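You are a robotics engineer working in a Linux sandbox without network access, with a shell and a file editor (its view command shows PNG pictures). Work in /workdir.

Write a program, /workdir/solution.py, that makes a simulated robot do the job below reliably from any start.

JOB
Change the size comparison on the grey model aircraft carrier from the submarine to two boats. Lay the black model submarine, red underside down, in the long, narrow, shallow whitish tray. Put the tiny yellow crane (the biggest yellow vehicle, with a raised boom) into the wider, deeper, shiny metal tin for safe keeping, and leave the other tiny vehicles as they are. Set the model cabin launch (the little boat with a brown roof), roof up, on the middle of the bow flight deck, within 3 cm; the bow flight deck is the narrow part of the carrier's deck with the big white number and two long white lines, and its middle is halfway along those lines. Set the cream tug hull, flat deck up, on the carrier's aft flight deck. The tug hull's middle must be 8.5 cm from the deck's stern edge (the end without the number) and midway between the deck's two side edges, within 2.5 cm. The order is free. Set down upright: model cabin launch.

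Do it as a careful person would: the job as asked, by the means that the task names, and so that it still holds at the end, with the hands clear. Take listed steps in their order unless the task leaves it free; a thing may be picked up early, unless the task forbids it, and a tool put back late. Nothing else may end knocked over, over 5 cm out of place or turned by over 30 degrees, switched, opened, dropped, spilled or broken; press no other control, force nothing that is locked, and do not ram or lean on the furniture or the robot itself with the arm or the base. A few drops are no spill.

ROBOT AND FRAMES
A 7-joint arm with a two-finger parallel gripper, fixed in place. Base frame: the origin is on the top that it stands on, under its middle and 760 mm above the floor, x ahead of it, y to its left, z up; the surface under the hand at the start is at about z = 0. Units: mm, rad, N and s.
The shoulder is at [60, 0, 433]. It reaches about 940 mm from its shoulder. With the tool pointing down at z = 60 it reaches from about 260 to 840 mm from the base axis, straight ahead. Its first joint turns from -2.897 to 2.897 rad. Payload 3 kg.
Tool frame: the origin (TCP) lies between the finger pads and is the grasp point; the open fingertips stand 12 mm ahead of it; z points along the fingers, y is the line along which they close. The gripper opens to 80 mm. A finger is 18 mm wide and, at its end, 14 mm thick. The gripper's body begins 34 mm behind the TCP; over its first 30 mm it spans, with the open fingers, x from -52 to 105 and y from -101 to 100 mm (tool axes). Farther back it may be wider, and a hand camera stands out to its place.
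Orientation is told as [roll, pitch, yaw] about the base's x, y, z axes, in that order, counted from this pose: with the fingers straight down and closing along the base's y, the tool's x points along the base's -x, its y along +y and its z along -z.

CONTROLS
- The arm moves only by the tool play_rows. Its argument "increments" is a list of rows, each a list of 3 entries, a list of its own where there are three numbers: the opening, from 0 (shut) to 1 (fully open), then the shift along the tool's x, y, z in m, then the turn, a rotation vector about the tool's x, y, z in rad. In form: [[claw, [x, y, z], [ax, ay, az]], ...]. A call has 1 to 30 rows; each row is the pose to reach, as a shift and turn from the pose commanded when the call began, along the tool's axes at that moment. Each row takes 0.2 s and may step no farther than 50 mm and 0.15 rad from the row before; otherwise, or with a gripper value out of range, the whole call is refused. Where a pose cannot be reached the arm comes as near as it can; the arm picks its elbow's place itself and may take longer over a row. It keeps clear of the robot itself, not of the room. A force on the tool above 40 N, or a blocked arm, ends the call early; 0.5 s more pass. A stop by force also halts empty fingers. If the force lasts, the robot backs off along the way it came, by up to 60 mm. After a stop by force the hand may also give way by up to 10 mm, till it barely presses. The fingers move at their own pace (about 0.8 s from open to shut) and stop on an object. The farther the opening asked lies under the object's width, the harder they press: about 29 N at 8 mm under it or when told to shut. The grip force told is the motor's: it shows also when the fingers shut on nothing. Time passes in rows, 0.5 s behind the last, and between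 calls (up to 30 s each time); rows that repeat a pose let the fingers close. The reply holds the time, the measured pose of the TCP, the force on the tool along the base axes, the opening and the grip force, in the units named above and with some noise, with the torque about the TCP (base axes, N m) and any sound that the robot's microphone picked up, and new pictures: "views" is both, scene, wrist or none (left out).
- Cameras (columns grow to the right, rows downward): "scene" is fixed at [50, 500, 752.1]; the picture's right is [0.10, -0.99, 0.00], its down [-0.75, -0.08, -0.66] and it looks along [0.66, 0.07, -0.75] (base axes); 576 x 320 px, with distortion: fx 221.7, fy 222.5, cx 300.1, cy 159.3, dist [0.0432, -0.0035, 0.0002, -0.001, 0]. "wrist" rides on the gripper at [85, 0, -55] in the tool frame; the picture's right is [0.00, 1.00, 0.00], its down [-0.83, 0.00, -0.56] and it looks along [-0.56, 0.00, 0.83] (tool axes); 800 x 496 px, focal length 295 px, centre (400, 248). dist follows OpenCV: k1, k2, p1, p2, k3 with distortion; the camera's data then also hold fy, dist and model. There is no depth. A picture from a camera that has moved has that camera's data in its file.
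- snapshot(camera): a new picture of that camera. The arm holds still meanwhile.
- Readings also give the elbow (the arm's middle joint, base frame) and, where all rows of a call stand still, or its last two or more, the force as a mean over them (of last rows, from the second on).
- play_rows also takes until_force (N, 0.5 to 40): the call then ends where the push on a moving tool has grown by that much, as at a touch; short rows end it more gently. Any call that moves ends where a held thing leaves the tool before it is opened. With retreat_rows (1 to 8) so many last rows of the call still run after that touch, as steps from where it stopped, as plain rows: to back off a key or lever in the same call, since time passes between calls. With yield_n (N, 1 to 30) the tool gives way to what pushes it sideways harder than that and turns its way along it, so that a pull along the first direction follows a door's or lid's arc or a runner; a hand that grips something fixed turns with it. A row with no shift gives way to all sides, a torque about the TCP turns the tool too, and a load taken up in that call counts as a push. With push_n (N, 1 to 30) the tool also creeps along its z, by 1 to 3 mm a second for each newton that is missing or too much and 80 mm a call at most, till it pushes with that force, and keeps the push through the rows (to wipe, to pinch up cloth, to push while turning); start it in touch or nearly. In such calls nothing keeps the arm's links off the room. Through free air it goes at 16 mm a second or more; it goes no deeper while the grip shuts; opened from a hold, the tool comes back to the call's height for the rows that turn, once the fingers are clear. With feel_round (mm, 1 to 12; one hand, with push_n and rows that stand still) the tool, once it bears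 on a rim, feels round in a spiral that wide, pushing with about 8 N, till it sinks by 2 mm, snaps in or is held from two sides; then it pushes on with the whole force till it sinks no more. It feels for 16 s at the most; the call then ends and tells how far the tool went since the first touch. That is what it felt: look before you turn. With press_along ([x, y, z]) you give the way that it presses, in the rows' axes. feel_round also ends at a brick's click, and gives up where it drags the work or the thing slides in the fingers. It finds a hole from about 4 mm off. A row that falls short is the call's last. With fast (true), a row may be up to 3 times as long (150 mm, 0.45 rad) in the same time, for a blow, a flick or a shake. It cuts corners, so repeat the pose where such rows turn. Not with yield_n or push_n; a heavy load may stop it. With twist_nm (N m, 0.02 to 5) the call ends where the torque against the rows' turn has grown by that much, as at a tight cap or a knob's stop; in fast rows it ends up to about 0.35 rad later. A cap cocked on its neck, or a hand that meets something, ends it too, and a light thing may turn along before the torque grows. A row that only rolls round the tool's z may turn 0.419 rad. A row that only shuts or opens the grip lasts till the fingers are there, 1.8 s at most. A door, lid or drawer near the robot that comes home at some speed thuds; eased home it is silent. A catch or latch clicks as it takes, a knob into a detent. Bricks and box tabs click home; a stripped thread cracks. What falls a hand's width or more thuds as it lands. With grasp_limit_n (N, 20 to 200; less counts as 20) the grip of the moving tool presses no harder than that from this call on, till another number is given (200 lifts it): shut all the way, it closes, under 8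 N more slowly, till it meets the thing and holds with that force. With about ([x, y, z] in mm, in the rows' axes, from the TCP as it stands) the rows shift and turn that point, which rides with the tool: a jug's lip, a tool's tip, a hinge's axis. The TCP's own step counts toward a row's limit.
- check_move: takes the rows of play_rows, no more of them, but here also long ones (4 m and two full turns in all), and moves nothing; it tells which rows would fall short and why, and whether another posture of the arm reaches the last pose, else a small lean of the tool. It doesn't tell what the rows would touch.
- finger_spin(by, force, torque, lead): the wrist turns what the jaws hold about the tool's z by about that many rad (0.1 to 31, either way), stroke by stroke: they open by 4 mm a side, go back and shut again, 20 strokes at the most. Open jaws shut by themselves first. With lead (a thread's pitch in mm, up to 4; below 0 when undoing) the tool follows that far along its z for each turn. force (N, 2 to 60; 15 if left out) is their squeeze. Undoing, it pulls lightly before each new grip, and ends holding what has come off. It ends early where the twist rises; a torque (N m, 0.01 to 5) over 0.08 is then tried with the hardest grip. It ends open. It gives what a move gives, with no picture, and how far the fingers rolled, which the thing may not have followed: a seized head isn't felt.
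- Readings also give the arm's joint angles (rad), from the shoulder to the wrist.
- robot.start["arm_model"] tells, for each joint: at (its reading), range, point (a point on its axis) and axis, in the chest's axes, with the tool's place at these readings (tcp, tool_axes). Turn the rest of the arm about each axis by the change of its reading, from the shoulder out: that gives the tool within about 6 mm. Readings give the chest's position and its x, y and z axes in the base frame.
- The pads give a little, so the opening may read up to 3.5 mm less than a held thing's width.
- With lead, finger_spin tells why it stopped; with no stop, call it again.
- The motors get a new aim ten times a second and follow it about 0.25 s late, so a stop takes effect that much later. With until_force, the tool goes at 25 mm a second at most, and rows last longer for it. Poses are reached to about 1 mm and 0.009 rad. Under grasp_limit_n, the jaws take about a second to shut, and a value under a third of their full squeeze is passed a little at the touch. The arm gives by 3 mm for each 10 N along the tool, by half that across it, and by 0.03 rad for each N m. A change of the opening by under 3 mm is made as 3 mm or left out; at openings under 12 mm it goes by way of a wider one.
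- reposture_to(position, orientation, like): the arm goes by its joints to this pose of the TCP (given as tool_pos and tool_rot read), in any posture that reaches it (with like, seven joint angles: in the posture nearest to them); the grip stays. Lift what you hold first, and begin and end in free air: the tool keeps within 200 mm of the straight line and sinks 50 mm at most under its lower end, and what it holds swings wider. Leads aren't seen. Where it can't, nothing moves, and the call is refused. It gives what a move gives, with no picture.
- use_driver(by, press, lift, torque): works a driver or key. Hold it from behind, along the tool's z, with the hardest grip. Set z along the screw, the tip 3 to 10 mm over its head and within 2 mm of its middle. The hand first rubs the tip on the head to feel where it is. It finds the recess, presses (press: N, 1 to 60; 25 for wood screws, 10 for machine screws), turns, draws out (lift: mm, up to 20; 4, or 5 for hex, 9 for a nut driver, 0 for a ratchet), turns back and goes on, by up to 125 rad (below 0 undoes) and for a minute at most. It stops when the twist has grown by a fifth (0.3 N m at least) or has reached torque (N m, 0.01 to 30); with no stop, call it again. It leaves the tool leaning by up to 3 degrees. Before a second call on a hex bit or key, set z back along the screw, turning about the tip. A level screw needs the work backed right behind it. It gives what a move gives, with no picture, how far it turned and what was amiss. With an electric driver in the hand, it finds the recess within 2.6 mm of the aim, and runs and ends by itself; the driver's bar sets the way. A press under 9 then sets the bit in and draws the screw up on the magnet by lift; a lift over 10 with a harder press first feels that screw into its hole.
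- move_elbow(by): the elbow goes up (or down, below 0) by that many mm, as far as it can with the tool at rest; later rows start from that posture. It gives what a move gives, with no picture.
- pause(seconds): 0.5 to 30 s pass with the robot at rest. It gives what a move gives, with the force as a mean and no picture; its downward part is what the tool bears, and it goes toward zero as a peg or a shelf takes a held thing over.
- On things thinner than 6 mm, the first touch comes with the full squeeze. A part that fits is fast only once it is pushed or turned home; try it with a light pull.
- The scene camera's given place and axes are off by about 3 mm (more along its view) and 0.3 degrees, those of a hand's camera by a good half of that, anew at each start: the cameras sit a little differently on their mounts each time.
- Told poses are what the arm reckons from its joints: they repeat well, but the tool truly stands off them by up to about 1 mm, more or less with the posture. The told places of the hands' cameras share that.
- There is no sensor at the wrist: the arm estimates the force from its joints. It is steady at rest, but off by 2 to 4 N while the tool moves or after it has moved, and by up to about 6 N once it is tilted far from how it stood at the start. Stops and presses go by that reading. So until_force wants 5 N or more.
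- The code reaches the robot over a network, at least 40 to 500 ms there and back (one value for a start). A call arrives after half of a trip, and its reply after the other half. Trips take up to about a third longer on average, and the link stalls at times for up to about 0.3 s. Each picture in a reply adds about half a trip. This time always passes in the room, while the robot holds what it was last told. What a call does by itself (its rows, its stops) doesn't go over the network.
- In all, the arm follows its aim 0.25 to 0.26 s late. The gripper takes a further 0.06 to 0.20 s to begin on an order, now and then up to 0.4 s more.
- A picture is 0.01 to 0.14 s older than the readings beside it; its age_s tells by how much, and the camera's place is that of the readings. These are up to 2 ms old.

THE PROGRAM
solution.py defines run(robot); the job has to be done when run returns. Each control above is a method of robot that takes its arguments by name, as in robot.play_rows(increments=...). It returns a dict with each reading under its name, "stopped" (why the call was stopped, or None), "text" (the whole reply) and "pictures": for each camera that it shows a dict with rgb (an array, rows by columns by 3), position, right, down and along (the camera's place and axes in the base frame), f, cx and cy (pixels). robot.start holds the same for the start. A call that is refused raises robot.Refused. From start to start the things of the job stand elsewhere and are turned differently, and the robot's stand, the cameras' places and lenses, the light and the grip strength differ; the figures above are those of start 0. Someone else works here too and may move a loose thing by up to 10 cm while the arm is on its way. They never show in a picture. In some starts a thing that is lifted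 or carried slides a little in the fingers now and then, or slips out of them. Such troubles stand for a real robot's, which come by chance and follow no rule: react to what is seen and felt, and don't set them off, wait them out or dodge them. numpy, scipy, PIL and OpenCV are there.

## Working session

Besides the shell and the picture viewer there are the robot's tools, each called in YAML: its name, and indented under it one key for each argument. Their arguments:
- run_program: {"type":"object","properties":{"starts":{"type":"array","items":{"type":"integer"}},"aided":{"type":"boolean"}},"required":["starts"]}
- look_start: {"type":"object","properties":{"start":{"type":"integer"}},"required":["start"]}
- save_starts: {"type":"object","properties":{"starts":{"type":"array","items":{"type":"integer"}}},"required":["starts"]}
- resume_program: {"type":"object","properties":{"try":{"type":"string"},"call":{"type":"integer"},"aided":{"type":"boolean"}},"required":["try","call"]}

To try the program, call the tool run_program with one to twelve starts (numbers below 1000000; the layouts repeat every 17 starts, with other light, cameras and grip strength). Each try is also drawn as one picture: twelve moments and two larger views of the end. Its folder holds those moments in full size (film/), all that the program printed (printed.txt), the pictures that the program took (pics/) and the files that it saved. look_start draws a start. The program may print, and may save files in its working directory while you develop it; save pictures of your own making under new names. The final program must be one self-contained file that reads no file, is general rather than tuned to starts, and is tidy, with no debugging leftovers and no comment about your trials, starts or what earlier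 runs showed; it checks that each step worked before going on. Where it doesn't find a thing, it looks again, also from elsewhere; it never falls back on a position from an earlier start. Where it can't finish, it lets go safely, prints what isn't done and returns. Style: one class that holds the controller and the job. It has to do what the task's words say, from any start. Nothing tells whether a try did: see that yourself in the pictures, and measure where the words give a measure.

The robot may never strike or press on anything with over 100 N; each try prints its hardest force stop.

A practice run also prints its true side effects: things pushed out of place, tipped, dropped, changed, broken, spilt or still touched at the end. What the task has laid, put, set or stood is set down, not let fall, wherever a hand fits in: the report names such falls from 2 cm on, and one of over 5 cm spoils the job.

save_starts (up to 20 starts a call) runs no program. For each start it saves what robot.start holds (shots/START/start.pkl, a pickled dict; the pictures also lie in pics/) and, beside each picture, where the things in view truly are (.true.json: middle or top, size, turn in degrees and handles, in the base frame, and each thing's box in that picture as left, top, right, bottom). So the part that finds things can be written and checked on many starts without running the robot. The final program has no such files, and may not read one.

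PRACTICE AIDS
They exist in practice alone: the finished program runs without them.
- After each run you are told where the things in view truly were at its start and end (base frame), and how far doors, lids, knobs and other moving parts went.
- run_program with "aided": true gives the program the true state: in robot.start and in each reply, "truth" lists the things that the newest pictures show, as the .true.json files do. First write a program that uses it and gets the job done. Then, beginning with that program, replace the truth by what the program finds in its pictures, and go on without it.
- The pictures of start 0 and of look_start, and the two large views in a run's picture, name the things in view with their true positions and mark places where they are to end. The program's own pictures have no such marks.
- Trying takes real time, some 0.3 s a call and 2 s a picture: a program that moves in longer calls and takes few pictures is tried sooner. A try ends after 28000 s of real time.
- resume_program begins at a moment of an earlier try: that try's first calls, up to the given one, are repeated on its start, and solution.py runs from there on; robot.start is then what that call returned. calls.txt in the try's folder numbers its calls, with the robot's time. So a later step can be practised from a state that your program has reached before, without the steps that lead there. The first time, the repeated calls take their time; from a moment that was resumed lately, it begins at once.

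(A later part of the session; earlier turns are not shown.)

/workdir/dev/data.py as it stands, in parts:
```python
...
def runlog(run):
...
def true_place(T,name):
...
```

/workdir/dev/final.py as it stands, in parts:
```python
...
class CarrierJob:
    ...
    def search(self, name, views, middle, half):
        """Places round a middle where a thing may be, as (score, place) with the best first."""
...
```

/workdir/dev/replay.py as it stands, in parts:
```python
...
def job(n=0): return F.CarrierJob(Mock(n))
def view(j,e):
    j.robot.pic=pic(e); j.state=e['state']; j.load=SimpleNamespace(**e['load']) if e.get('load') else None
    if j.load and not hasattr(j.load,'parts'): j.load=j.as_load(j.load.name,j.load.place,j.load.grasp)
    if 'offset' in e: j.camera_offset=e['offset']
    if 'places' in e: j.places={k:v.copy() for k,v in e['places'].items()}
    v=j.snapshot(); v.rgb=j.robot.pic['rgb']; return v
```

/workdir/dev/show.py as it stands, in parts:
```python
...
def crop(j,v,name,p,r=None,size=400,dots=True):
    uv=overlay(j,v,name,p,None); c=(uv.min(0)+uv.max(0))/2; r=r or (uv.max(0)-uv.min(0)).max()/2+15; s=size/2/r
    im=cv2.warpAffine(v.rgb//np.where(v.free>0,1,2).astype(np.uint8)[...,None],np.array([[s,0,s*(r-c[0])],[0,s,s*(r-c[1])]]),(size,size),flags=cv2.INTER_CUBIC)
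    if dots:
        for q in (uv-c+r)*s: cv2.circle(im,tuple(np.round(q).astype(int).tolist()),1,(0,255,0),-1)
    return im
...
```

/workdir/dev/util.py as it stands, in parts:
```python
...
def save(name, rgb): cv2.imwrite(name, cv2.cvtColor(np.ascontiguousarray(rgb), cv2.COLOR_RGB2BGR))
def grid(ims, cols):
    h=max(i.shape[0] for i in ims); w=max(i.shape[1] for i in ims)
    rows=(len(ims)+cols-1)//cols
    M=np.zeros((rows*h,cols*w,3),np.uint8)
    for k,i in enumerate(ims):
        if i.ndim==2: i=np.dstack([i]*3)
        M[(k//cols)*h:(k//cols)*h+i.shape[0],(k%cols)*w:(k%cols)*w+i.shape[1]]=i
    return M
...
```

```bash
cd /workdir/dev; sed -n 720,1100p final.py
```

```text
        for azimuth in np.radians(azimuths):
            below = np.r_[self.centre + 540 * np.array([np.cos(azimuth), np.sin(azimuth)]), 0]
            self.overview.append(self.go_and_look(self.view_pose(below, 470, azimuth + turn, CAMERA_PLUMB)))

    def search_overview(self, name):
        found = self.search(name, self.overview, np.array([480.0, 0]), np.array([400, 850]))
        return [place for score, place in found if score >= SIGHTS[name].seen]

    def search_deck(self, name):
        found = self.search(name, [self.view], self.places['carrier'], 280)
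        return [place for score, place in found if score >= SIGHTS[name].seen and place[2] == DECK_Z]

    def guesses(self, name):
        """Places to look at for a thing, and whether from a new side: where it was, on the deck, then anywhere."""
        if name in self.places:
            yield self.places[name], False
            yield self.places[name], True
        if self.load:
            return
        if name in TARGETS:
            self.locate('carrier')
            yield from ((place, False) for place in self.search_deck(name)[:1])
        yield from ((place, False) for place in self.search_overview(name)[:2])
        self.look_round((100, 65, 30, -5, -40), np.pi / 4)
        yield from ((place, True) for place in self.search_overview(name)[:3])

    def locate(self, name):
        """Finds a thing and measures its place in a view that has it near the middle."""
        sight = SIGHTS[name]
        for guess, from_elsewhere in self.guesses(name):
            for again in (False, True):
                view = self.look_at(name, guess, from_elsewhere and not again)
                score, place = (self.search(name, [view], guess, 130) + [(0, guess)])[0]
                centred, guess = norm(place[:3] - guess[:3]) < 40, place
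                if centred and score >= sight.found:
                    self.note(name, place)
                    return
                if centred or score < sight.seen:
                    break
        raise LookupError(f'the {name} is nowhere to be seen')

    def note(self, name, place):
        """Keeps a thing's place, with what else the last view tells about handling it."""
        if name in TARGETS and name in self.places and norm(place[:3] - self.places[name][:3]) > 15:
            self.blocked_grips.clear()
            self.missed.discard(name)
        self.places[name] = place
        if name == 'submarine':
            self.submarine_roll = self.measure_roll(place, self.view, 3)[0]
        if name == 'crane' and place[2] == DECK_Z:
            carrier = self.places['carrier']
            self.vehicles = [np.r_[spot[:3], carrier[3]]
                             for spot in self.yellow_spots(self.view, place[:2] - 200, place[:2] + 200, DECK_Z)
                             if self.support(spot) == DECK_Z and norm(spot[:2] - place[:2]) > 9
                             and norm(DECK_PATCHES - within(carrier, spot)[:2], axis=1).min() > 9]

    def track(self, name):
        """Measures a thing's place anew in the last view; tells whether it is still about where it was."""
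        before = self.places[name]
        place, score = self.best_fit(name, before, self.view, NUDGES[name])
        there = score >= SIGHTS[name].seen and norm(place[:2] - before[:2]) < 10
        if there and name != 'carrier':  # a part of the carrier tells its place less well than the whole
            self.places[name] = np.r_[place[:3], before[3] + wrap(2 * (place[3] - before[3])) / 2]
        return there

    def survey(self):
        """Measures the camera's mount and finds all things roughly."""
        self.look_round((-15, 15, 45, 75), np.pi / 2)
        self.camera_offset = self.camera_offset_in(self.overview)
        for view in self.overview:
            view.eye += view.axes.T @ CAMERA_AXES @ self.camera_offset
        for name in ('carrier', 'tray', 'tin', 'tug', 'launch'):
            for place in self.search_overview(name)[:1]:
                self.places[name] = place
        self.locate('carrier')
        for name in ('submarine', 'crane'):
            for place in self.search_deck(name)[:1]:
                self.note(name, place)

    # ------------------------------------------------------------------------------------------ plans

    def grasp_pose(self, place, grip, flip, pitch):
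        pose = self.pose(placed(place, [grip.along, 0, 0]), 0, pitch, place[3] + grip.turn + flip)
        return pose + UP * (grip.tip + FINGERTIP * np.cos(pitch) + 9 * abs(np.sin(pitch)) - (1 if pitch else 0))

    def carried(self, pose, place, goal):
        """The tool's pose once a thing that it took at one place stands at another."""
        return self.pose(placed(goal, within(place, pose)), pose[3], pose[4], pose[5] + goal[3] - place[3])

    @staticmethod
    def as_load(name, place, grasp):
        """A thing in the fingers, with points of its parts in the tool's frame."""
        parts = [(placed(place, skin([solid[:4] + (0, solid[4])], 6)) - grasp[:3]) @ attitude(grasp) for solid in SOLIDS[name]]
        return SimpleNamespace(name=name, place=place, grasp=grasp, parts=parts)

    def bare_spots(self, name):
        """Plain places on the bench, between the known things, where a thing can be put down for a new grip."""
        known = np.vstack([placed(place, box(*SOLIDS[thing][0][:4], 0, 0)) for thing, place in self.places.items()])
        bench, relief = cv2.convexHull(np.float32(known[:, :2])), self.relief(10, [name])
        x0, x1, y0, y1, _ = SOLIDS[name][0]
        area, spots = skin([(x0 - 12, x1 + 12, y0 - 28, y1 + 28, 0, 0)], 3), []
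        for azimuth in np.radians(np.arange(-60, 100, 3)):
            for radius in range(360, 601, 30):
                spot = np.r_[self.centre + radius * np.array([np.cos(azimuth), np.sin(azimuth)]), 0, azimuth]
                points = placed(spot, area)
                if cv2.pointPolygonTest(bench, spot[:2].tolist(), False) < 0 or self.heights(relief, points).any():
                    continue
                for view in self.overview:
                    pixels = self.project(view, points)
                    if self.sample(view.free, pixels).all():
                        colours = self.sample(view.log, pixels)
                        unevenness = np.percentile(np.abs(colours - np.median(colours, 0)), 99.5)
                        spots.append((spot, 100 * unevenness + 0.02 * norm(spot[:2] - self.places[name][:2])))
        return sorted(spots, key=lambda spot: spot[1])[:4]

    def goals(self, name, target):
        """Free places where a thing may end at its target, each with a cost."""
        if target == 'bench':
            return [(spot + [0, 0, 0, flip], cost) for spot, cost in self.bare_spots(name) for flip in (0, np.pi)]
        base = self.places[target]
        if target != 'carrier':
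            turns = (0, np.pi) if target == 'tray' else np.arange(8) * np.pi / 4
            return [(np.r_[base[:2], FLOOR_Z, base[3] + turn], 2 * abs(np.sin(turn))) for turn in turns]
        turns = np.radians([0, -20, 20, -40, 40, -60, 60] if name == 'launch' else [0])
        goals = [(np.r_[placed(base, DECK_GOALS[name] - [back, 0, 0]), base[3] + flip + turn], 1.2 * back + 9 * abs(turn))
                 for flip in (0, np.pi) for turn in turns for back in ((0, 6) if name == 'launch' else (0,))]
        relief, bottom = self.relief(1, [name]), skin([SOLIDS[name][0][:4] + (0, 0)], 4)
        return [(goal, cost) for goal, cost in goals if self.heights(relief, placed(goal, bottom)).max() <= DECK_Z]

    def crowding(self, reliefs, pose, opening):
        """A cost that grows as the hand comes near other things; infinite where it would touch them."""
        for_hand, for_fingers, roomy = reliefs
        fingers = self.fingers(opening)
        room = self.clearance(for_hand, pose, HAND)
        if room < 4 or self.clearance(for_fingers, pose, fingers) < -1.5:
            return np.inf
        lowest = pose[2] + (HAND @ attitude(pose)[2]).min()
        return max(15 - room, 0) + 0.7 * max(CLUTTER_Z - lowest, 0) + 10 * (self.clearance(roomy, pose, fingers) < -1.5)

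    def plan(self, name, target, dearest):
        """The easiest way to take a thing and set it down at a target, as (grip, flip, pitch, goal), or None."""
        place, skipped = self.places[name], [name] if target == 'carrier' else [name, target]
        reliefs = np.maximum(self.relief(4, [name]), self.relief(0)), self.relief(1, skipped), self.relief(4, skipped)
        goals = self.goals(name, target)
        takes = sorted((grip.cost + 20 * abs(pitch), grip, flip, pitch) for grip in GRIPS[name]
                       for flip in (0, np.pi) for pitch in PITCHES if (name, grip) not in self.blocked_grips)
        options = []
        for cost, grip, flip, pitch in takes:
            bound = options[7][0] if len(options) > 7 else dearest
            if cost > bound:
                break
            grasp = self.grasp_pose(place, grip, flip, pitch)
            cost += self.crowding(reliefs, grasp, grip.opening)
            if cost < bound:
                cost += self.strain(grasp) + 0.3 * self.strain(grasp + 80 * UP)
            ends = []
            for goal, extra in goals if cost < bound else []:
                end = self.carried(grasp, place, goal)
                total = cost + extra + self.crowding(reliefs, end, WIDTHS[name][1] + 5) + abs(end[5] - grasp[5])
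                if total < bound:
                    ends.append((total + self.strain(end), grasp, end, (grip, flip, pitch, goal)))
            options += [end for end in sorted(ends, key=lambda end: end[0])[:2] if end[0] < bound]
            options.sort(key=lambda option: option[0])
        for _, grasp, end, choice in options[:8]:
            there = self.paced(self.route(self.here(), grasp + 80 * UP, None), 60)
            across = self.paced(self.route(grasp, end, self.as_load(name, place, grasp)), 60)
            if self.in_reach(there[::4] + [grasp + 80 * UP, grasp] + across[::3] + [end]):
                return choice
        return None

    # ------------------------------------------------------------------------------------------ handling

    def pick(self, name, grip, flip, pitch):
        """Comes down on a thing in stages, measuring it anew at each, and takes it."""
        self.opening = grip.opening
        self.travel(self.grasp_pose(self.places[name], grip, flip, pitch) + 80 * UP)
        for height, step in ((32, 5), (0, 4), (None, None)):
            self.snapshot()
            if not self.track(name) and name not in self.missed:
                self.missed.add(name)  # if a look from above finds it unmoved, that look is trusted
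                raise RuntimeError('it does not show where it was')
            if step and self.lower(self.grasp_pose(self.places[name], grip, flip, pitch) + height * UP, step) > 1.5:
                self.blocked_grips.add((name, grip))
                raise RuntimeError('something is in the way of the hand')
        self.set_opening(0.0, grasp_limit_n=24)
        if not WIDTHS[name][0] < self.state['gripper_width'] < WIDTHS[name][1]:
            self.blocked_grips.add((name, grip))
            self.set_opening(grip.opening)
            raise RuntimeError('the fingers did not get hold of it')
        grasp, place = self.here(), self.places[name]
        if name != 'crane':  # the fingers have drawn it to their middle and into line
            across = attitude(grasp)[:, 1]
            place = np.r_[place[:3] + across * ((grasp[:3] - place[:3]) @ across), grasp[5] - flip - grip.turn]
        self.load = self.as_load(name, place, grasp)
        if not self.shift(grasp + 35 * UP, 10):
            raise RuntimeError('it does not lift freely')

    def bring_over(self, target, goal):
        """Carries the load over its goal and makes sure of the target there; gives the goal as then measured."""
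        for _ in range(3):
            self.travel(self.carried(self.load.grasp, self.load.place, goal) + 50 * UP)
            if target == 'bench':
                return goal
            before = self.places[target]
            self.snapshot()
            seen = self.track(target)
            if not seen:
                self.locate(target)
            now = self.places[target]
            if target != 'carrier':  # tray and tin look the same from both ends
                now[3] = before[3] + wrap(2 * (now[3] - before[3])) / 2
            goal = np.r_[placed(now, within(before, goal)), goal[3] + now[3] - before[3]]
            if seen or norm(now[:2] - before[:2]) < 3:
                self.travel(self.carried(self.load.grasp, self.load.place, goal) + 50 * UP)
                return goal
        raise RuntimeError(f'the {target} does not stay in one place')

    def set_down(self, goal):
        """Lowers the load until it stands, which is earlier if it has slid down in the fingers, and lets go."""
        end = self.carried(self.load.grasp, self.load.place, goal) + 0.3 * UP
        self.shift(end + 22 * UP, 8)
        left = self.lower(end, 1.6)
        for side in (1.5, -1.5, 0) if self.load.name == 'submarine' else ():  # a finger may have met the tray's rim
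            if 2 < left < 7.5:
                aside = end + np.r_[side * attitude(end)[:, 1], 0, 0, 0]
                self.play([self.here() + 3 * UP] * 2 + [aside + (left + 3) * UP] * 2)
                left = self.lower(aside + (0 if side else left + 0.7) * UP, 1.6)
        if left > 15:
            raise RuntimeError('something is in the way under it')
        self.places[self.load.name] = goal
        self.release()

    def release(self):
        name, self.load = self.load.name, None
        self.blocked_grips.clear()
        width = self.state['gripper_width']
        if name == 'submarine':  # the tray leaves the fingers no room to open until they are above its rim
            self.set_opening(width + 3.1)
            self.shift(self.here() + 8 * UP, 4)
        self.set_opening(width + 12)
        self.rise(60)

    def transfer(self, name):
        """Moves a thing to its target or, where no one grip serves both ends, to a bare spot on the bench."""
        if not self.goals(name, TARGETS[name]):
            raise LookupError('its place is not free')
        ways = [(TARGETS[name], 55), ('bench', 110), (TARGETS[name], 250), ('bench', 250)]
        if name == 'submarine' and abs(self.submarine_roll) > ON_ITS_SIDE:
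            ways = ways[1::2]
        elif name in self.staged:
            ways = ways[2:]
        for target, dearest in ways:
            choice = self.plan(name, target, dearest)
            if choice:
                self.pick(name, *choice[:3])
                self.set_down(self.bring_over(target, choice[3]))
                self.staged = {name} if target == 'bench' else set()
                return
        self.blocked_grips.clear()
        raise RuntimeError('the hand finds no room to take it and set it down')

    def roll_upright(self):
        """Rolls the submarine onto its keel, with the shut fingertips on its back."""
        place = self.places['submarine']
        stroke = 2 * HULL_RADIUS * self.submarine_roll * np.r_[turn_z(place[3])[:, 1], 0, 0, 0]
        back = placed(place, [-10, 0, 2 * HULL_RADIUS + FINGERTIP])
        start = min((self.pose(back, 0, 0, place[3] + flip) for flip in (0, np.pi)), key=self.strain) - stroke / 4
        self.opening = 0.0
        self.travel(start + 50 * UP)
        self.shift(start + 8 * UP, 5, until_force=7)
        if self.shift(start - 4 * UP, 1, until_force=5) or self.here()[2] > start[2] + 6:
            raise RuntimeError('the fingertips did not meet its back')
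        touch = self.here() - 0.8 * UP
        self.play([touch, touch] + self.paced([touch, touch + stroke], 2) + [touch + stroke] * 2)
        self.shift(self.here() + 6 * UP, 2)
        self.rise(50)

    def let_go(self):
        """Puts a load back where it came from, or else down where it is, and takes the hand up and away."""
        if self.load:
            try:
                self.set_down(self.bring_over('bench', self.load.place))
            except (RuntimeError, self.robot.Refused):
                if self.load:
                    now, name = self.here(), self.load.name
                    self.places[name] = np.r_[now[:2], np.nan_to_num(self.support(now)), self.places[name][3]]
                    self.shift(now - UP * (now[2] - FINGERTIP), 4, until_force=6)
                if self.load:
                    self.release()
        if self.clearance(self.relief(5), self.here(), self.fingers(self.opening)) < 40:
            self.rise(60)

    # ------------------------------------------------------------------------------------------ the job

    def at_goal(self, name):
        target = TARGETS[name]
        if target not in self.places:
            return False
        off = within(self.places[target], self.places[name])
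        if target == 'carrier':
            return norm(off - DECK_GOALS[name]) < 17
        if target == 'tin':
            return self.covers('tin', self.places[name])
        skew = abs(np.sin(self.places[name][3] - self.places[target][3]))
        return abs(off[0]) < 15 and abs(off[1]) + 60 * skew < 19

    def settle(self, name):
        """Works on one thing until a fresh look shows it as it is to end; tells whether it came to that."""
        target = TARGETS[name]
        for attempts_left in reversed(range(9)):
            try:
                self.locate(name)
                if not (self.at_goal(name) and self.track(target)):
                    self.locate(target)
                there = self.at_goal(name)
                roll = abs(self.submarine_roll) if name == 'submarine' else 0
                askew = roll > (ASKEW if there else ON_ITS_SIDE) and self.places[name][2] < DECK_Z
                if there and not askew:
                    return True
                if attempts_left:
                    self.roll_upright() if askew else self.transfer(name)
            except (RuntimeError, LookupError, self.robot.Refused) as trouble:
                print(f'{name}: {trouble}')
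                self.let_go()
                if isinstance(trouble, LookupError):
                    break
        return False

    def run(self):
        undone = list(TARGETS)
        try:
            self.survey()
            for name in TARGETS:
                self.settle(name)
            undone = [name for name in TARGETS if not self.settle(name)]
        except (RuntimeError, LookupError, self.robot.Refused) as trouble:
            print(f'Cannot go on: {trouble}')
            self.let_go()
        for name in undone:
            print(f'Not done: the {name} is not in its place at the {TARGETS[name]}.')
        if not undone:
            print('Done: submarine in the tray, crane in the tin, launch on the bow deck, tug hull on the aft deck.')


def run(robot):
    CarrierJob(robot).run()
```

```bash
cd /workdir/dev; cat r13.py; echo ------; cat r10.py; echo -----; cat wrap.py; echo ----; cat x_drop.py; echo ----; cat summ.py; echo ----; cat z.py; echo ---; cat show.py; echo; cat replay.py; ls /workdir /workdir/tries 2>/dev/null | head -80
```

```text
# offline eval of search for crane / submarine: r13.py name [part]
from replay import *
import time, os
from multiprocessing import Pool
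name=sys.argv[1]
def one(run):
    L=runlog(run); j=job(); off=j.camera_offset_in([view(j,dict(e,offset=np.zeros(3))) for e in L[:4]]); out=[]; cnt={}
    for i,e in enumerate(L):
        st,_,nm=e['tag'].partition(':')
        if st!='locate' or 'file' not in e or e['load'] or 'carrier' not in e['places']: continue
        try: t=true_place(e['truth'],name); tilt=e['truth'][NAMES[name]].get('tilt',0)
        except KeyError: continue
        if run[:3]=='013' and run[-2:] in('50','43') and i>30: continue
        key=(nm,*np.round(t[:2]/10),tilt//10); cnt[key]=cnt.get(key,0)+1
        if nm not in (name,'carrier') or cnt[key]>(2 if tilt>15 and nm==name else 1): continue
        v=view(j,dict(e,offset=off)); px=j.project(v,t[:3])
        vis=j.sample(v.free,j.project(v,F.placed(t,np.linspace((-1,0,0),(1,0,0),9)*(70 if name=='submarine' else 9)))).mean()
        if nm=='carrier': mid,half=j.places['carrier'],280
        else: mid,half=np.r_[v.eye+v.axes[2]*(t[2]-v.eye[2])/v.axes[2,2],0],130
        r=j.search(name,[v],mid,half); d=[np.linalg.norm(p[:2]-t[:2]) for a,p in r]
        hit=[(a,p) for (a,p),x in zip(r,d) if x<(14 if name=='submarine' else 9)]
        pos=hit[0][0] if hit else -1; neg=max([a for (a,p),x in zip(r,d) if x>(60 if name=='submarine' else 12)],default=-1); near=max([a for (a,p),x in zip(r,d) if 14<x<=60],default=-1)
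        should=vis>0.85 and np.abs(t[:2]-mid[:2]).max()<half and (nm==name or t[2]>50)
        flip=hit and name=='submarine' and abs(F.wrap(hit[0][1][3]-t[3]))>0.3
        roll=np.degrees(j.measure_roll(hit[0][1],v,3)[0]) if hit and name=='submarine' else 0
        out.append((run[1:3]+'_'+run[9:]+':%d'%(i+1),nm,should,pos,neg,near,tilt,bool(flip),roll,F.within(t,hit[0][1])[:2] if hit else np.zeros(2)))
    return out
if __name__=='__main__':
    cv2.setNumThreads(1)
    runs=[r for r in RUNS if r[:3]>='008' and r[:3]!='009']
    with Pool(2) as p: R=sum(p.map(one,runs,1),[])
    pickle.dump(R,open('/tmp/r13.pkl','wb'))
    for nm in (name,'carrier'):
        for tl in (0,1):
            S=[r for r in R if r[1]==nm and r[2] and (r[6]>15)==tl]
            if S: print(nm,'tilted' if tl else 'upright',len(S),'median %.2f'%np.median([r[3] for r in S]),'err',np.mean([np.abs(r[9]) for r in S],0),'low',['%s %.2f t%d'%(r[0],r[3],r[6]) for r in sorted(S,key=lambda r:r[3])[:5]])
        print('   neg',['%s %.2f'%(r[0],r[4]) for r in sorted([r for r in R if r[1]==nm],key=lambda r:-r[4])[:5]])
    print('beaten',[(r[0],'%.2f %.2f'%(r[3],max(r[4:6]))) for r in R if r[2] and max(r[4:6])>r[3]],'flipped',[r[0] for r in R if r[7] and r[2]])
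    if name=='submarine': print('roll',sorted((r[6],int(abs(r[8]))) for r in R if r[2] and r[1]==name and r[3]>0 and (r[6]>15 or abs(r[8])>9)))
------
# tracking scores (pos / neg) for targets with a load, and things in pick stages
from replay import *
from collections import defaultdict
rng=np.random.default_rng(0); P=defaultdict(list); N=defaultdict(list); E=defaultdict(list)
for run in [r for r in RUNS if r[:3]>='008']:
    L=runlog(run); j=job(); off=j.camera_offset_in([view(j,dict(e,offset=np.zeros(3))) for e in L[:4]]); cnt=defaultdict(int)
    for e in L:
        st,_,name=e['tag'].partition(':'); name,_,h=name.partition(':')
        if st not in ('bring_over','pick') or name not in sys.argv: continue
        k=(name,e['load']['name'] if e['load'] else h); cnt[k]+=1
        if cnt[k]>2: continue
        v=view(j,dict(e,offset=off))
        try: t=true_place(e['truth'],name)
        except KeyError: continue
        t[2]=82*(t[2]>40)
        if np.linalg.norm(t[:2]-j.places[name][:2])>10: continue
        if name=='launch': t=np.r_[F.placed(t,[-4,0,0]),t[3]]
        p,sc=j.refine(name,t+[*rng.normal(0,1,2),0,rng.normal(0,.005)],v); P[k].append(sc); E[k].append(np.abs(F.within(t,p)[:2]))
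        for _ in range(8):
            a=rng.uniform(0,7) if _>1 else t[3]+_*np.pi; q=t+np.r_[rng.uniform(20,70)*np.array([np.cos(a),np.sin(a)]),0,0]; p,sc=j.refine(name,q,v)
            N[k].append(sc*(np.linalg.norm(p[:2]-q[:2])<10))
for k in sorted(P): print(k,'pos',np.sort(P[k])[:3],'%.2f'%np.median(P[k]),'neg',np.sort(N[k])[-3:],'err',np.mean(E[k],0),np.max(E[k],0))
-----


# ======================= development wrapper =======================
import pickle as _pk, time as _tm, sys as _sys, traceback as _tb
_NAMES = {'submarine': 'model submarine', 'crane': 'tiny crash crane', 'launch': 'model cabin launch', 'tug': 'tug hull', 'tray': 'weighing tray', 'tin': 'offcut tin'}
class _Spy:
    def __init__(s, robot):
        s.r = robot; s.start = robot.start; s.Refused = robot.Refused; s.truth = {}; s.job = None; s.log = []; s.clock = 0; s.npic = 0
        s.take(robot.start)
    def say(s, *a): print('%6.1f' % s.clock, *a, file=open('say.txt', 'a'))
    def take(s, rep):
        s.clock = rep.get('clock', s.clock)
        for t in rep.get('truth') or []:
            if 'size' not in t: continue
            key = t['name'] + ('/top' if 'top' in t else ''); old = s.truth.get(key)
            if old and s.job and s.job.load is None and 'sprue' not in key and 'tractor' not in key and np.abs(np.subtract(t.get('centre', t.get('top')), old.get('centre', old.get('top')))).max() > 3:
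                s.say('   TRUTH moved', key, old.get('centre', old.get('top')), old['yaw'], '->', t.get('centre', t.get('top')), t['yaw'], t.get('tilt'))
            s.truth[key] = t
    def __getattr__(s, k):
        f = getattr(s.r, k)
        def g(**kw):
            rep = f(**kw); s.take(rep)
            if rep.get('stopped'): s.say('   STOP', rep['stopped'][:70], rep['tool_pos'], rep['ft_force'], rep['gripper_width'], rep.get('sound'))
            elif rep.get('sound'): s.say('   SOUND', rep['sound'])
            if k == 'check_move' and 'every row is in reach' not in rep['text']: s.say('   check', rep['text'][:150].replace('\n', ';'))
            if k == 'reposture_to': s.say('   REPOSTURE', kw)
            if k == 'snapshot':
                j = s.job; fr = _sys._getframe(2); tag = []
                while fr and len(tag) < 12:
                    n = fr.f_code.co_name
                    if n in ('locate', 'pick', 'look_round', 'bring_over'): tag.append(n + ':' + str(fr.f_locals.get('target', fr.f_locals.get('name', ''))) + (':%s' % fr.f_locals.get('height') if n == 'pick' else '')); break
                    fr = fr.f_back
                s.npic += 1
                s.log.append({'tag': tag[0] if tag else '', 'pic': {a: b for a, b in rep['pictures']['wrist'].items() if a != 'rgb'}, 'state': {a: b for a, b in j.state.items() if a not in ('pictures', 'truth')},
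                              'truth': dict(s.truth), 'load': j.load and vars(j.load), 'places': {a: b.copy() for a, b in j.places.items()}, 'offset': j.camera_offset})
                _pk.dump(s.log, open('log.pkl', 'wb'))
            return rep
        return g
    def err(s, name, p):
        try:
            if name == 'carrier':
                t = s.truth['aft flight deck/top']; yaw = np.radians(t['yaw'] + 180); tp = np.r_[placed(np.r_[t['top'], yaw], [189, 2, 0]), yaw]
            elif name == 'tray':
                t = s.truth['weighing tray/top']; tp = np.r_[t['top'][:2], 0, np.radians(t['yaw'])]
            else:
                t = s.truth[_NAMES[name]]; tp = np.r_[t['centre'][:2], t['foot_top_z'][0], np.radians(t['yaw'] + {'submarine': 180, 'tug': 180, 'crane': 207}.get(name, 0))]
        except KeyError: return ''
        return 'err %s %d° tilt %s' % (within(tp, p).round(1), np.degrees(wrap(p[3] - tp[3])), t.get('tilt'))
class _Dev(CarrierJob):
    def search(s, name, views, middle, half):
        t0 = _tm.process_time(); r = super().search(name, views, middle, half)
        s.robot.say('search#%d' % s.robot.npic, name, len(views), *(['%.2f' % r[0][0], r[0][1].round(2), s.robot.err(name, r[0][1])] if r else ['none']),
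                    'rival', ['%.2f' % a for a, p in r[1:] if norm(p[:2] - r[0][1][:2]) > 15][:2], 'cpu %.1f' % (_tm.process_time() - t0))
        return r
    def track(s, name):
        p, sc = s.refine(name, s.places[name], s.view); d = norm(p[:2] - s.places[name][:2]); r = super().track(name)
        s.robot.say('track#%d' % s.robot.npic, name, r, '%.2f' % sc, 'd %.1f' % d, s.robot.err(name, p)); return r
    def note(s, name, place):
        super().note(name, place)
        if name == 'submarine': s.robot.say('   roll %d' % np.degrees(s.submarine_roll))
        if name == 'crane' and place[2] > 50: s.robot.say('   vehicles', [within(s.places['carrier'], v)[:2].round().tolist() for v in s.vehicles], 'crane', within(s.places['carrier'], place).round())
    def plan(s, name, target, dearest):
        t0 = _tm.process_time(); r = super().plan(name, target, dearest)
        s.robot.say('plan', name, target, dearest, r and (np.round(r[0], 1), round(r[1]), round(np.degrees(r[2])), r[3].round(1)), 'cpu %.1f' % (_tm.process_time() - t0)); return r
    def release(s):
        s.robot.say('release', s.here().round(1), 'w', s.state['gripper_width'], 'F', s.state['ft_force']); super().release()
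    def roll_upright(s):
        s.robot.say('ROLL_UPRIGHT'); super().roll_upright()
    def unwind(s, pose):
        s.robot.say('UNWIND', pose.round(2), s.state['text'].replace('\n', ';')[:500]); super().unwind(pose)
    def let_go(s):
        s.robot.say('LET_GO', repr(_sys.exc_info()[1]), s.load and s.load.name); super().let_go()
def run(robot):
    np.set_printoptions(suppress=True, linewidth=200)
    spy = _Spy(robot); spy.job = _Dev(spy); spy.job.run()
----

class _X(_Dev):
    dropped = set()
    def bring_over(s, target, goal):
        name = s.load.name
        if name not in s.dropped and name in _DROP:
            s.dropped.add(name); rng = np.random.default_rng(int(_tm.time() * 1000) % 100000)
            path = s.paced(s.route(s.here(), s.carried(s.load.grasp, s.load.place, goal) + 50 * UP, s.load), 30)
            k = int(rng.uniform(0, 1) * len(path)) + 1; s.play(path[:k])
            s.robot.say('   TRUTH DROP', name, k, len(path), s.here().round(1))
            s.set_opening(s.state['gripper_width'] + 5); s.set_opening(s.opening); s.set_opening(0)
        return super().bring_over(target, goal)
    def locate(s, name):
        try: super().locate(name)
        finally:
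            if name in s.dropped and name in _NAMES: t = s.robot.truth[_NAMES[name]]; s.robot.say('   TRUTH now', name, t['centre'], t['yaw'], t.get('tilt'))
_DROP = ('submarine', 'crane', 'launch', 'tug')
def run(robot):
    np.set_printoptions(suppress=True, linewidth=200); _X.dropped = set()
    spy = _Spy(robot); spy.job = _X(spy); spy.job.run()
----
import sys,glob,re,os
from collections import defaultdict
S=defaultdict(list)
for d in sorted(sum([glob.glob('/workdir/runs/%s_*'%a) for a in sys.argv[1:]],[])):
    if not os.path.exists(d+'/say.txt'): continue
    L=open(d+'/say.txt').read().splitlines(); print('==',d[14:],L[-1][:6])
    for l in L:
        m=re.match(r'\s*\S+ search#\d+ (\w+) (\d+) (\S+) \[.*?\] (?:err \[\s*(\S+)\s+(\S+)\s+(\S+)\s*\] (\S+)° tilt \S+)?\s*rival (\[.*?\])',l)
        t=re.match(r'\s*\S+ track#\d+ (\w+) (\w+) (\S+) d (\S+)',l)
        if m:
            bad=m[4] and (abs(float(m[4]))>8 or abs(float(m[5]))>4); riv=[float(x) for x in eval(m[8])]
            k=(m[1],'survey' if m[2]!='1' else 'close')
            if bad: print('  BAD',l[:170])
            else: S[k].append((float(m[3]),riv[0] if riv else 0))
        elif t:
            if t[2]=='False': print('  ',l[:150])
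            else: S[t[1],'track'].append((float(t[3]),0))
        elif re.search('STOP|LET_GO|ROLL_UP|UNWIND|REPOS|SOUND|check|TRUTH|none|bench|None cpu',l): print('  ',l[:170].replace('stopped in row','row').replace('the force on the tool changed by as much as was ask','touch'))
        elif re.search(r' roll -?\d\d',l): print('  ',l)
for k in sorted(S): print(k,'min',sorted(a for a,b in S[k])[:3],'rival',sorted(b for a,b in S[k])[-2:] if k[1]!='track' else '')
----
# z.py name RUN:k ... zoom on the true place
from show import *
name=sys.argv[1]; ims=[]
for a in sys.argv[2:]:
    r,k=a.split(':'); L=runlog(r); j=job(); e=L[int(k)-1]; v=view(j,e); t=true_place(e['truth'],name)
    ims.append(crop(j,v,name,t,size=320,dots=False))
save('/tmp/a.png',grid(ims,5))
---
from replay import *; from util import *
def overlay(j,v,name,p,im,col=(0,255,0)):
    if name=='crane': pts=np.vstack([q for _,q in F.PAINT['crane']])
    else: pts=j.outline(F.OUTLINES[name],p,v,4)[0]
    return j.project(v,F.placed(p,pts))
def crop(j,v,name,p,r=None,size=400,dots=True):
    uv=overlay(j,v,name,p,None); c=(uv.min(0)+uv.max(0))/2; r=r or (uv.max(0)-uv.min(0)).max()/2+15; s=size/2/r
    im=cv2.warpAffine(v.rgb//np.where(v.free>0,1,2).astype(np.uint8)[...,None],np.array([[s,0,s*(r-c[0])],[0,s,s*(r-c[1])]]),(size,size),flags=cv2.INTER_CUBIC)
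    if dots:
        for q in (uv-c+r)*s: cv2.circle(im,tuple(np.round(q).astype(int).tolist()),1,(0,255,0),-1)
    return im
if __name__=='__main__':
    L=runlog(sys.argv[1]); j=job(); ims=[]
    for a in sys.argv[2:]:
        k,*name=a.split(':'); e=L[int(k)-1]; v=view(j,e)
        ims.append(crop(j,v,name[0],j.refine(name[0],j.places[name[0]],v)[0]) if name else v.rgb)
    save('/tmp/a.png',grid(ims,4 if name else 2))

import pickle, numpy as np, importlib, sys
from types import SimpleNamespace
from data import *
import final as F
np.set_printoptions(suppress=True, linewidth=200, precision=2)
class Mock:
    Refused=KeyError
    def __init__(s, n=0): s.start = pickle.load(open(f'/workdir/shots/{n%17}/start.pkl','rb'))
    def check_move(s, increments): return {'text':'every row is in reach'}
    def snapshot(s, camera): return {'pictures':{'wrist':s.pic}}
def job(n=0): return F.CarrierJob(Mock(n))
def view(j,e):
    j.robot.pic=pic(e); j.state=e['state']; j.load=SimpleNamespace(**e['load']) if e.get('load') else None
    if j.load and not hasattr(j.load,'parts'): j.load=j.as_load(j.load.name,j.load.place,j.load.grasp)
    if 'offset' in e: j.camera_offset=e['offset']
    if 'places' in e: j.places={k:v.copy() for k,v in e['places'].items()}
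    v=j.snapshot(); v.rgb=j.robot.pic['rgb']; return v
/workdir:
dev
pics
runs
shots
solution.py
start0
```

```bash
cd /workdir/dev; cat data.py | head -60; ls ../runs | head -100; cat > /tmp/n.py <<'E'
import sys; sys.path.insert(0,'/workdir/dev')
from show import *
ims=[]
for a in sys.argv[1:]:
    r,k=a.split(':'); L=runlog(r); j=job(); e=L[int(k)-1]; v=view(j,e)
    t=true_place(e['truth'],'crane')
    mid,half=(j.places['carrier'],280) if 'carrier' in e['tag'] else (np.r_[v.eye+v.axes[2]*(t[2]-v.eye[2])/v.axes[2,2],0],130)
    res=j.search('crane',[v],mid,half); print(a,e['tag'],t,[(round(s,2),p) for s,p in res[:3]])
    for s,p in res[:2]: ims.append(crop(j,v,'crane',p,r=40,size=320))
save('/tmp/a.png',grid(ims,4))
E
python /tmp/n.py $(ls ../runs | grep '^013.*39$'):27 $(ls ../runs | grep '^008.*_*8$' | grep -v '[0-9]8$' | head -1):5
```

```text
import pickle, glob, json, cv2, numpy as np, os
def runlog(run):
    d='/workdir/runs/'+run
    log=pickle.load(open(d+'/log.pkl','rb'))
    files=sorted(glob.glob(d+'/pics/*_wrist.json'))
    meta=[json.load(open(f)) for f in files]
    k=0
    for e in log:
        pos=np.array(e['pic']['position'])
        for j in range(k,len(files)):
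            if np.abs(np.array(meta[j]['position'])-pos).max()<0.11 and not files[j].endswith('000_wrist.json'):
                e['file']=files[j][:-5]+'.png'; k=j+1; break
        e['run']=run
    return log
def pic(e):
    p={k:(np.array(v,float) if isinstance(v,(list,tuple)) else v) for k,v in e['pic'].items()}
    p['rgb']=cv2.cvtColor(cv2.imread(e['file']),cv2.COLOR_BGR2RGB); return p
RUNS=sorted(os.path.basename(os.path.dirname(f)) for f in glob.glob('/workdir/runs/00[5-9]_*/log.pkl')+glob.glob('/workdir/runs/0[1-9]*/log.pkl'))
NAMES = {'submarine': 'model submarine', 'crane': 'tiny crash crane', 'launch': 'model cabin launch', 'tug': 'tug hull', 'tray': 'weighing tray', 'tin': 'offcut tin'}
def tz(a):
    c,s=np.cos(a),np.sin(a); return np.array([[c,-s,0],[s,c,0],[0,0,1.]])
def true_place(T,name):
    if name == 'carrier':
        t = T['aft flight deck/top']; yaw = np.radians(t['yaw'] + 180)
        return np.r_[np.array(t['top'])+tz(yaw)@[189, 2, 0], yaw]
    if name == 'tray':
        t = T['weighing tray/top']; return np.r_[t['top'][:2], 0, np.radians(t['yaw'])]
    t = T[NAMES[name]]
    yaw = np.radians(t['yaw'] + {'submarine': 180, 'tug': 180, 'crane': 180 + 27}.get(name, 0))
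    return np.r_[t['centre'][:2], t['foot_top_z'][0], yaw]
002_start0
003_start0
004_start0
005_start0
005_start1
005_start2
005_start8
006_start0
006_start1
006_start14
006_start15
006_start2
006_start3
006_start5
006_start8
007_start14
007_start15
007_start18
007_start21
007_start23
007_start24
007_start26
007_start27
007_start28
007_start29
007_start30
007_start33
008_start0
008_start8
009_start0
010_start1
010_start13
010_start15
010_start30
010_start5
010_start6
011_start36
011_start37
011_start38
011_start41
011_start43
011_start44
011_start45
011_start46
011_start48
011_start50
012_start13
012_start41
012_start45
012_start46
013_start34
013_start35
013_start39
013_start43
013_start48
013_start50
013_start39:27 locate:crane [623.    23.    -8.     1.55] [(np.float64(0.88), array([625.77,  26.33,   0.  ,   2.17])), (np.float64(0.72), array([ 591.73, -107.22,    0.  ,    1.05]))]
008_start8:5 locate:carrier [ 751.   -131.     82.      1.26] [(np.float64(0.92), array([ 751.59, -130.55,   82.  ,    1.19])), (np.float64(0.79), array([ 647.89, -208.1 ,   82.  ,    0.89])), (np.float64(0.49), array([814.03, -73.  ,  82.  ,   3.74]))]
```

View /tmp/a.png

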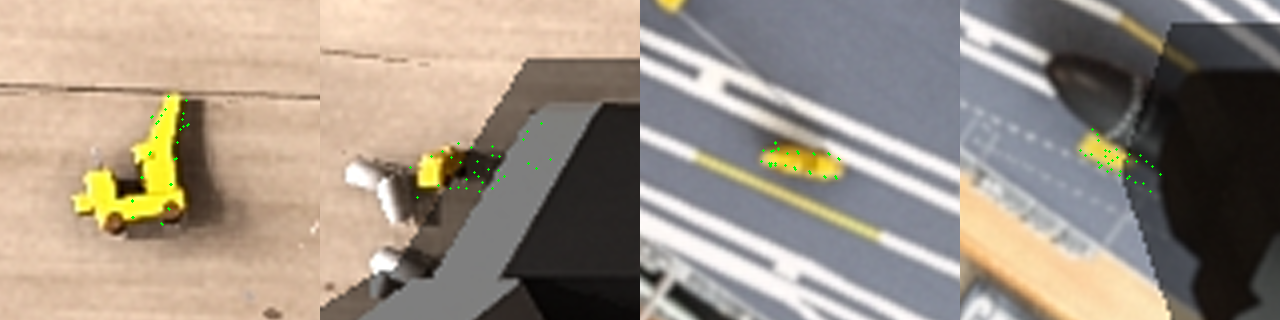

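```bash
cd /workdir/dev; OMP_NUM_THREADS=1 timeout 550 python r10.py submarine crane 2>&1 | tail -12
```

```text
('crane', '0') pos [0.18 0.34 0.5 ] 0.81 neg [0.15 0.24 0.96] err [1.21 0.96] [5.04 7.17]
('crane', '32') pos [0.66 0.68 0.72] 0.82 neg [0.37 0.81 0.9 ] err [1.21 0.79] [4.03 4.23]
('crane', 'None') pos [-0.87  0.15  0.18] 0.77 neg [0.35 0.35 0.4 ] err [1.48 0.96] [16.29  5.72]
('submarine', '0') pos [0.12 0.38 0.52] 0.72 neg [0.27 0.31 0.36] err [0.94 0.78] [1.95 3.83]
('submarine', '32') pos [0.01 0.19 0.59] 0.73 neg [0.28 0.28 0.32] err [1.   0.73] [1.82 2.83]
('submarine', 'None') pos [0.   0.08 0.13] 0.70 neg [0.24 0.45 0.45] err [1.06 0.65] [3.05 2.88]
```

```bash
cd /workdir/runs/013_start50; grep -v 'track#\|rival' say.txt | cut -c1-190 | head -90; cat printed.txt | tail -20
```

```text
  30.1    roll 6
  30.1    vehicles [[34.0, -3.0], [40.0, 14.0], [67.0, 10.0]] crane [-17.  13.   0.]
  37.7    roll 0
  43.5 plan submarine tray 55 (array([ 6. ,  0. ,  4.5, 34. ,  0. ]), 0, 0, array([306.8, 256.1,   4. ,   1.7])) cpu 0.2
  59.1    TRUTH DROP submarine 9 12 [375.3 281.   87.9   0.    0.    1.7]
  64.2 LET_GO RuntimeError('it slipped out of the fingers') None
  72.3    roll -75
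  72.3    TRUTH now submarine [442.0, 303.0, 16.0] -64.0 59
  77.6 ROLL_UPRIGHT
  85.9    STOP stopped in row 10: the force on the tool changed by as much as was ask [431.3, 321.1, 32.4] [-0.6, 1.2, 2.4] 0.0 None
  89.9    TRUTH moved model submarine [443.0, 303.0, 15.0] -64.0 -> [427.0, 296.0, 19.0] -60.0 13
  95.5    roll 9
  95.5    TRUTH now submarine [426.0, 297.0, 19.0] -60.0 13
  99.8 plan submarine tray 55 (array([ 6. ,  0. ,  4.5, 34. ,  0. ]), 0, 0, array([306.4, 256. ,   4. ,   1.7])) cpu 0.2
 120.8 release [305.7 262.6  21.   -0.   -0.    1.7] w 17.2 F [-1.6, 0.5, 0.2]
 129.0    roll 9
 129.0    TRUTH now submarine [308.0, 256.0, 21.0] -81.0 9
 134.0    vehicles [[32.0, -3.0], [38.0, 14.0], [67.0, 10.0]] crane [-18.  13.   0.]
 137.3 plan crane tin 55 (array([-1. ,  0. ,  2.5, 23. ,  0. ]), 3, 0, array([364.5, 474.7,   4. ,   3.3])) cpu 0.2
 158.0    TRUTH DROP crane 6 14 [512.4 467.  106.    0.    0.   -0.6]
 163.9 LET_GO RuntimeError('it slipped out of the fingers') None
 169.9    TRUTH now crane [496.0, 467.0, 3.0] 108.0 99
 173.9 plan crane tin 55 (array([-1. ,  1.6,  2.5, 35. ,  6.3]), 3, -10, array([301.1, 423.2,   4. ,   2.6])) cpu 0.2
 182.6    STOP stopped in row 8: the force on the tool changed by as much as was aske [489.0, 464.4, 24.9] [-0.9, -0.7, 0.7] 34.8 None
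 183.8    STOP stopped in row 3: the force on the tool changed by as much as was aske [489.7, 464.6, 24.6] [0.3, -0.7, 1.8] 34.8 None
 183.8 LET_GO RuntimeError('something is in the way of the hand') None
 188.3    TRUTH now crane [496.0, 467.0, 3.0] 108.0 99
 190.7 plan crane tin 55 (array([-1. ,  1.3,  2.5, 36.2, 14.2]), 3, -10, array([302.3, 423.4,   4. ,   2.6])) cpu 0.3
 200.0    TRUTH moved tiny narrow delta jet [497.0, 486.0, 8.0] -91.0 -> [499.0, 485.0, 3.0] -104.0 17
 200.0    STOP stopped in row 10: the force on the tool changed by as much as was ask [487.9, 466.6, 20.9] [-1.0, 0.7, -0.4] 36.5 None
 201.2    STOP stopped in row 3: the force on the tool changed by as much as was aske [488.2, 466.6, 20.8] [-0.8, 0.1, 0.6] 36.5 None
 201.2 LET_GO RuntimeError('something is in the way of the hand') None
 203.2    TRUTH moved tiny short-winged fighter [499.0, 524.0, 8.0] -92.0 -> [503.0, 523.0, 8.0] -92.0 0
 205.8    TRUTH moved tiny swept-wing attack jet [545.0, 527.0, 26.0] -92.0 -> [549.0, 526.0, 27.0] -93.0 0
 205.8    TRUTH now crane [498.0, 467.0, 3.0] 105.0 99
 208.1 plan crane tin 55 (array([-1. , -1.3,  2.5, 36.2, 14.2]), 0, -10, array([301.1, 423.1,   4. ,   3.3])) cpu 0.3
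 217.6    STOP stopped in row 9: the force on the tool changed by as much as was aske [491.3, 464.6, 24.8] [-0.9, -0.3, 1.5] 35.0 None
 218.8    STOP stopped in row 3: the force on the tool changed by as much as was aske [491.8, 464.2, 24.4] [0.3, -1.4, 2.7] 35.0 None
 218.8 LET_GO RuntimeError('something is in the way of the hand') None
 223.5    TRUTH now crane [499.0, 466.0, 3.0] 103.0 99
 225.8 plan crane tin 55 (array([-1. ,  1.6,  2.5, 26. , 20.3]), 0, -10, array([302.4, 423.4,   4. ,   5.7])) cpu 0.3
 234.9    STOP stopped in row 9: the force on the tool changed by as much as was aske [493.8, 466.2, 23.4] [-0.8, -0.4, 3.4] 25.5 None
 236.2    STOP stopped in row 4: the force on the tool changed by as much as was aske [493.4, 466.6, 22.8] [-1.1, 0.3, 3.1] 25.8 None
 236.2 LET_GO RuntimeError('something is in the way of the hand') None
 240.6    TRUTH now crane [499.0, 466.0, 3.0] 103.0 99
 243.1 plan crane tin 55 (array([-1. ,  1.3,  2.5, 27.2, 28.2]), 0, -10, array([301. , 423.1,   4. ,   5.7])) cpu 0.3
 252.4    STOP stopped in row 9: the force on the tool changed by as much as was aske [492.7, 466.2, 21.9] [-2.4, -1.1, 2.8] 27.5 None
 253.6    STOP stopped in row 3: the force on the tool changed by as much as was aske [493.7, 465.3, 21.7] [-2.9, -1.6, 3.4] 27.5 None
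 253.6 LET_GO RuntimeError('something is in the way of the hand') None
 258.0    TRUTH now crane [499.0, 466.0, 3.0] 103.0 99
 260.4 plan crane tin 55 (array([-1. ,  1. ,  2.5, 36. , 19.8]), 3, 30, array([302.6, 423. ,   4. ,   4.1])) cpu 0.3
 272.6    STOP stopped in row 10: the force on the tool changed by as much as was ask [495.7, 468.3, 21.3] [0.2, 0.0, 2.2] 35.5 None
 273.9    STOP stopped in row 3: the force on the tool changed by as much as was aske [495.2, 468.2, 21.0] [0.2, -1.7, 2.8] 35.5 None
 273.9 LET_GO RuntimeError('something is in the way of the hand') None
 282.2    TRUTH moved tiny mid-size delta jet [546.0, 559.0, 26.0] -90.0 -> [551.0, 553.0, 26.0] -92.0 0
 316.0    TRUTH moved tiny wide delta jet [500.0, 560.0, 8.0] -90.0 -> [505.0, 556.0, 8.0] -92.0 0
 335.9    TRUTH now crane [499.0, 466.0, 3.0] 103.0 99
 339.4 plan crane tin 55 (array([-1. ,  1.6,  8. , 26. , 46.3]), 0, -10, array([303. , 423.1,   4. ,   5.7])) cpu 0.2
 350.5 LET_GO RuntimeError('it does not show where it was') None
 356.0    TRUTH now crane [499.0, 466.0, 3.0] 103.0 99
 420.0 LET_GO LookupError('the launch is nowhere to be seen') None
 427.6 plan tug carrier 55 (array([-14. ,   0. ,   2.5,  54. ,   6. ]), 0, -18, array([637.1, 264.5,  82. ,   1.6])) cpu 0.9
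 447.8    TRUTH DROP tug 18 21 [626.6 323.5 151.4  -0.   -0.3   1.6]
 453.6 LET_GO RuntimeError('it slipped out of the fingers') None
 462.3    TRUTH now tug [629.0, 338.0, 92.0] -91.0 0
 465.6 plan tug carrier 55 (array([-14. ,   0. ,   2.5,  54. ,   6. ]), 0, 0, array([637.5, 264.1,  82. ,   1.6])) cpu 0.1
 487.6 release [637.3 250.7  97.1  -0.    0.    1.6] w 34.8 F [-1.7, -0.1, -0.2]
 493.1    TRUTH now tug [637.0, 266.0, 92.0] -90.0 0
 496.4    roll 9
 496.4    TRUTH now submarine [308.0, 256.0, 21.0] -81.0 9
 500.9    TRUTH now crane [499.0, 466.0, 3.0] 103.0 99
 504.6 plan crane tin 55 (array([-1. ,  0. ,  2.5, 23. ,  0. ]), 0, -18, array([303. , 423.2,   4. ,   3.3])) cpu 0.4
 520.0    TRUTH moved bow flight deck/top [652.0, 630.0, 82.0] -90.0 -> [708.0, 654.0, 82.0] -100.0 None
 520.0    TRUTH moved tug hull [637.0, 266.0, 92.0] -90.0 -> [625.0, 297.0, 92.0] -100.0 0
 520.0    TRUTH moved aft flight deck/top [638.0, 265.0, 82.0] -90.0 -> [629.0, 297.0, 82.0] -100.0 None
 525.6    TRUTH moved tiny crash crane [499.0, 466.0, 3.0] 103.0 -> [507.0, 469.0, 4.0] 103.0 94
 525.6    TRUTH moved bow flight deck/top [708.0, 654.0, 82.0] -100.0 -> [829.0, 632.0, 57.0] -118.0 None
 525.6    TRUTH moved tug hull [625.0, 297.0, 92.0] -100.0 -> [677.0, 318.0, 98.0] -119.0 14
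 525.6    TRUTH moved aft flight deck/top [629.0, 297.0, 82.0] -100.0 -> [646.0, 318.0, 95.0] -118.0 None
 525.6    TRUTH moved tiny narrow delta jet [499.0, 485.0, 2.0] -104.0 -> [504.0, 485.0, 2.0] -107.0 17
 525.6    TRUTH moved tiny folded-wing radar plane [507.0, 448.0, 11.0] -92.0 -> [521.0, 469.0, 13.0] -40.0 4
 525.6    TRUTH moved tiny short-winged fighter [503.0, 519.0, 8.0] -92.0 -> [463.0, 509.0, 8.0] -40.0 4
 525.6    STOP stopped in row 25: the force on the tool changed by as much as was ask [492.8, 470.5, 20.3] [-0.3, 0.2, 0.3] 23.2 None
 527.1    TRUTH moved tiny folded-wing radar plane [521.0, 469.0, 13.0] -40.0 -> [520.0, 476.0, 13.0] -21.0 10
 527.1    TRUTH moved tiny short-winged fighter [463.0, 509.0, 8.0] -40.0 -> [452.0, 495.0, 8.0] -21.0 10
 527.1    STOP stopped in row 5: the force on the tool changed by as much as was aske [493.1, 470.8, 19.6] [-0.7, -0.8, 1.0] 23.2 None
 527.1 LET_GO RuntimeError('something is in the way of the hand') None
 529.1    TRUTH moved tiny folded-wing radar plane [520.0, 476.0, 13.0] -21.0 -> [520.0, 476.0, 20.0] -22.0 22
 529.1    TRUTH moved tiny wide-winged bomber [550.0, 464.0, 28.0] -92.0 -> [521.0, 525.0, 18.0] -22.0 22
 534.3    TRUTH moved tiny swept-wing attack jet [549.0, 522.0, 26.0] -93.0 -> [467.0, 544.0, 10.0] -23.0 22
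crane: something is in the way of the hand
crane: something is in the way of the hand
crane: something is in the way of the hand
crane: it does not show where it was
launch: the launch is nowhere to be seen
tug: it slipped out of the fingers
crane: something is in the way of the hand
crane: something is in the way of the hand
crane: something is in the way of the hand
crane: something is in the way of the hand
crane: something is in the way of the hand
crane: something is in the way of the hand
crane: something is in the way of the hand
crane: the fingers did not get hold of it
crane: the carrier is nowhere to be seen
launch: the carrier is nowhere to be seen
tug: the carrier is nowhere to be seen
Not done: the crane is not in its place at the tin.
Not done: the launch is not in its place at the carrier.
Not done: the tug is not in its place at the carrier.
```

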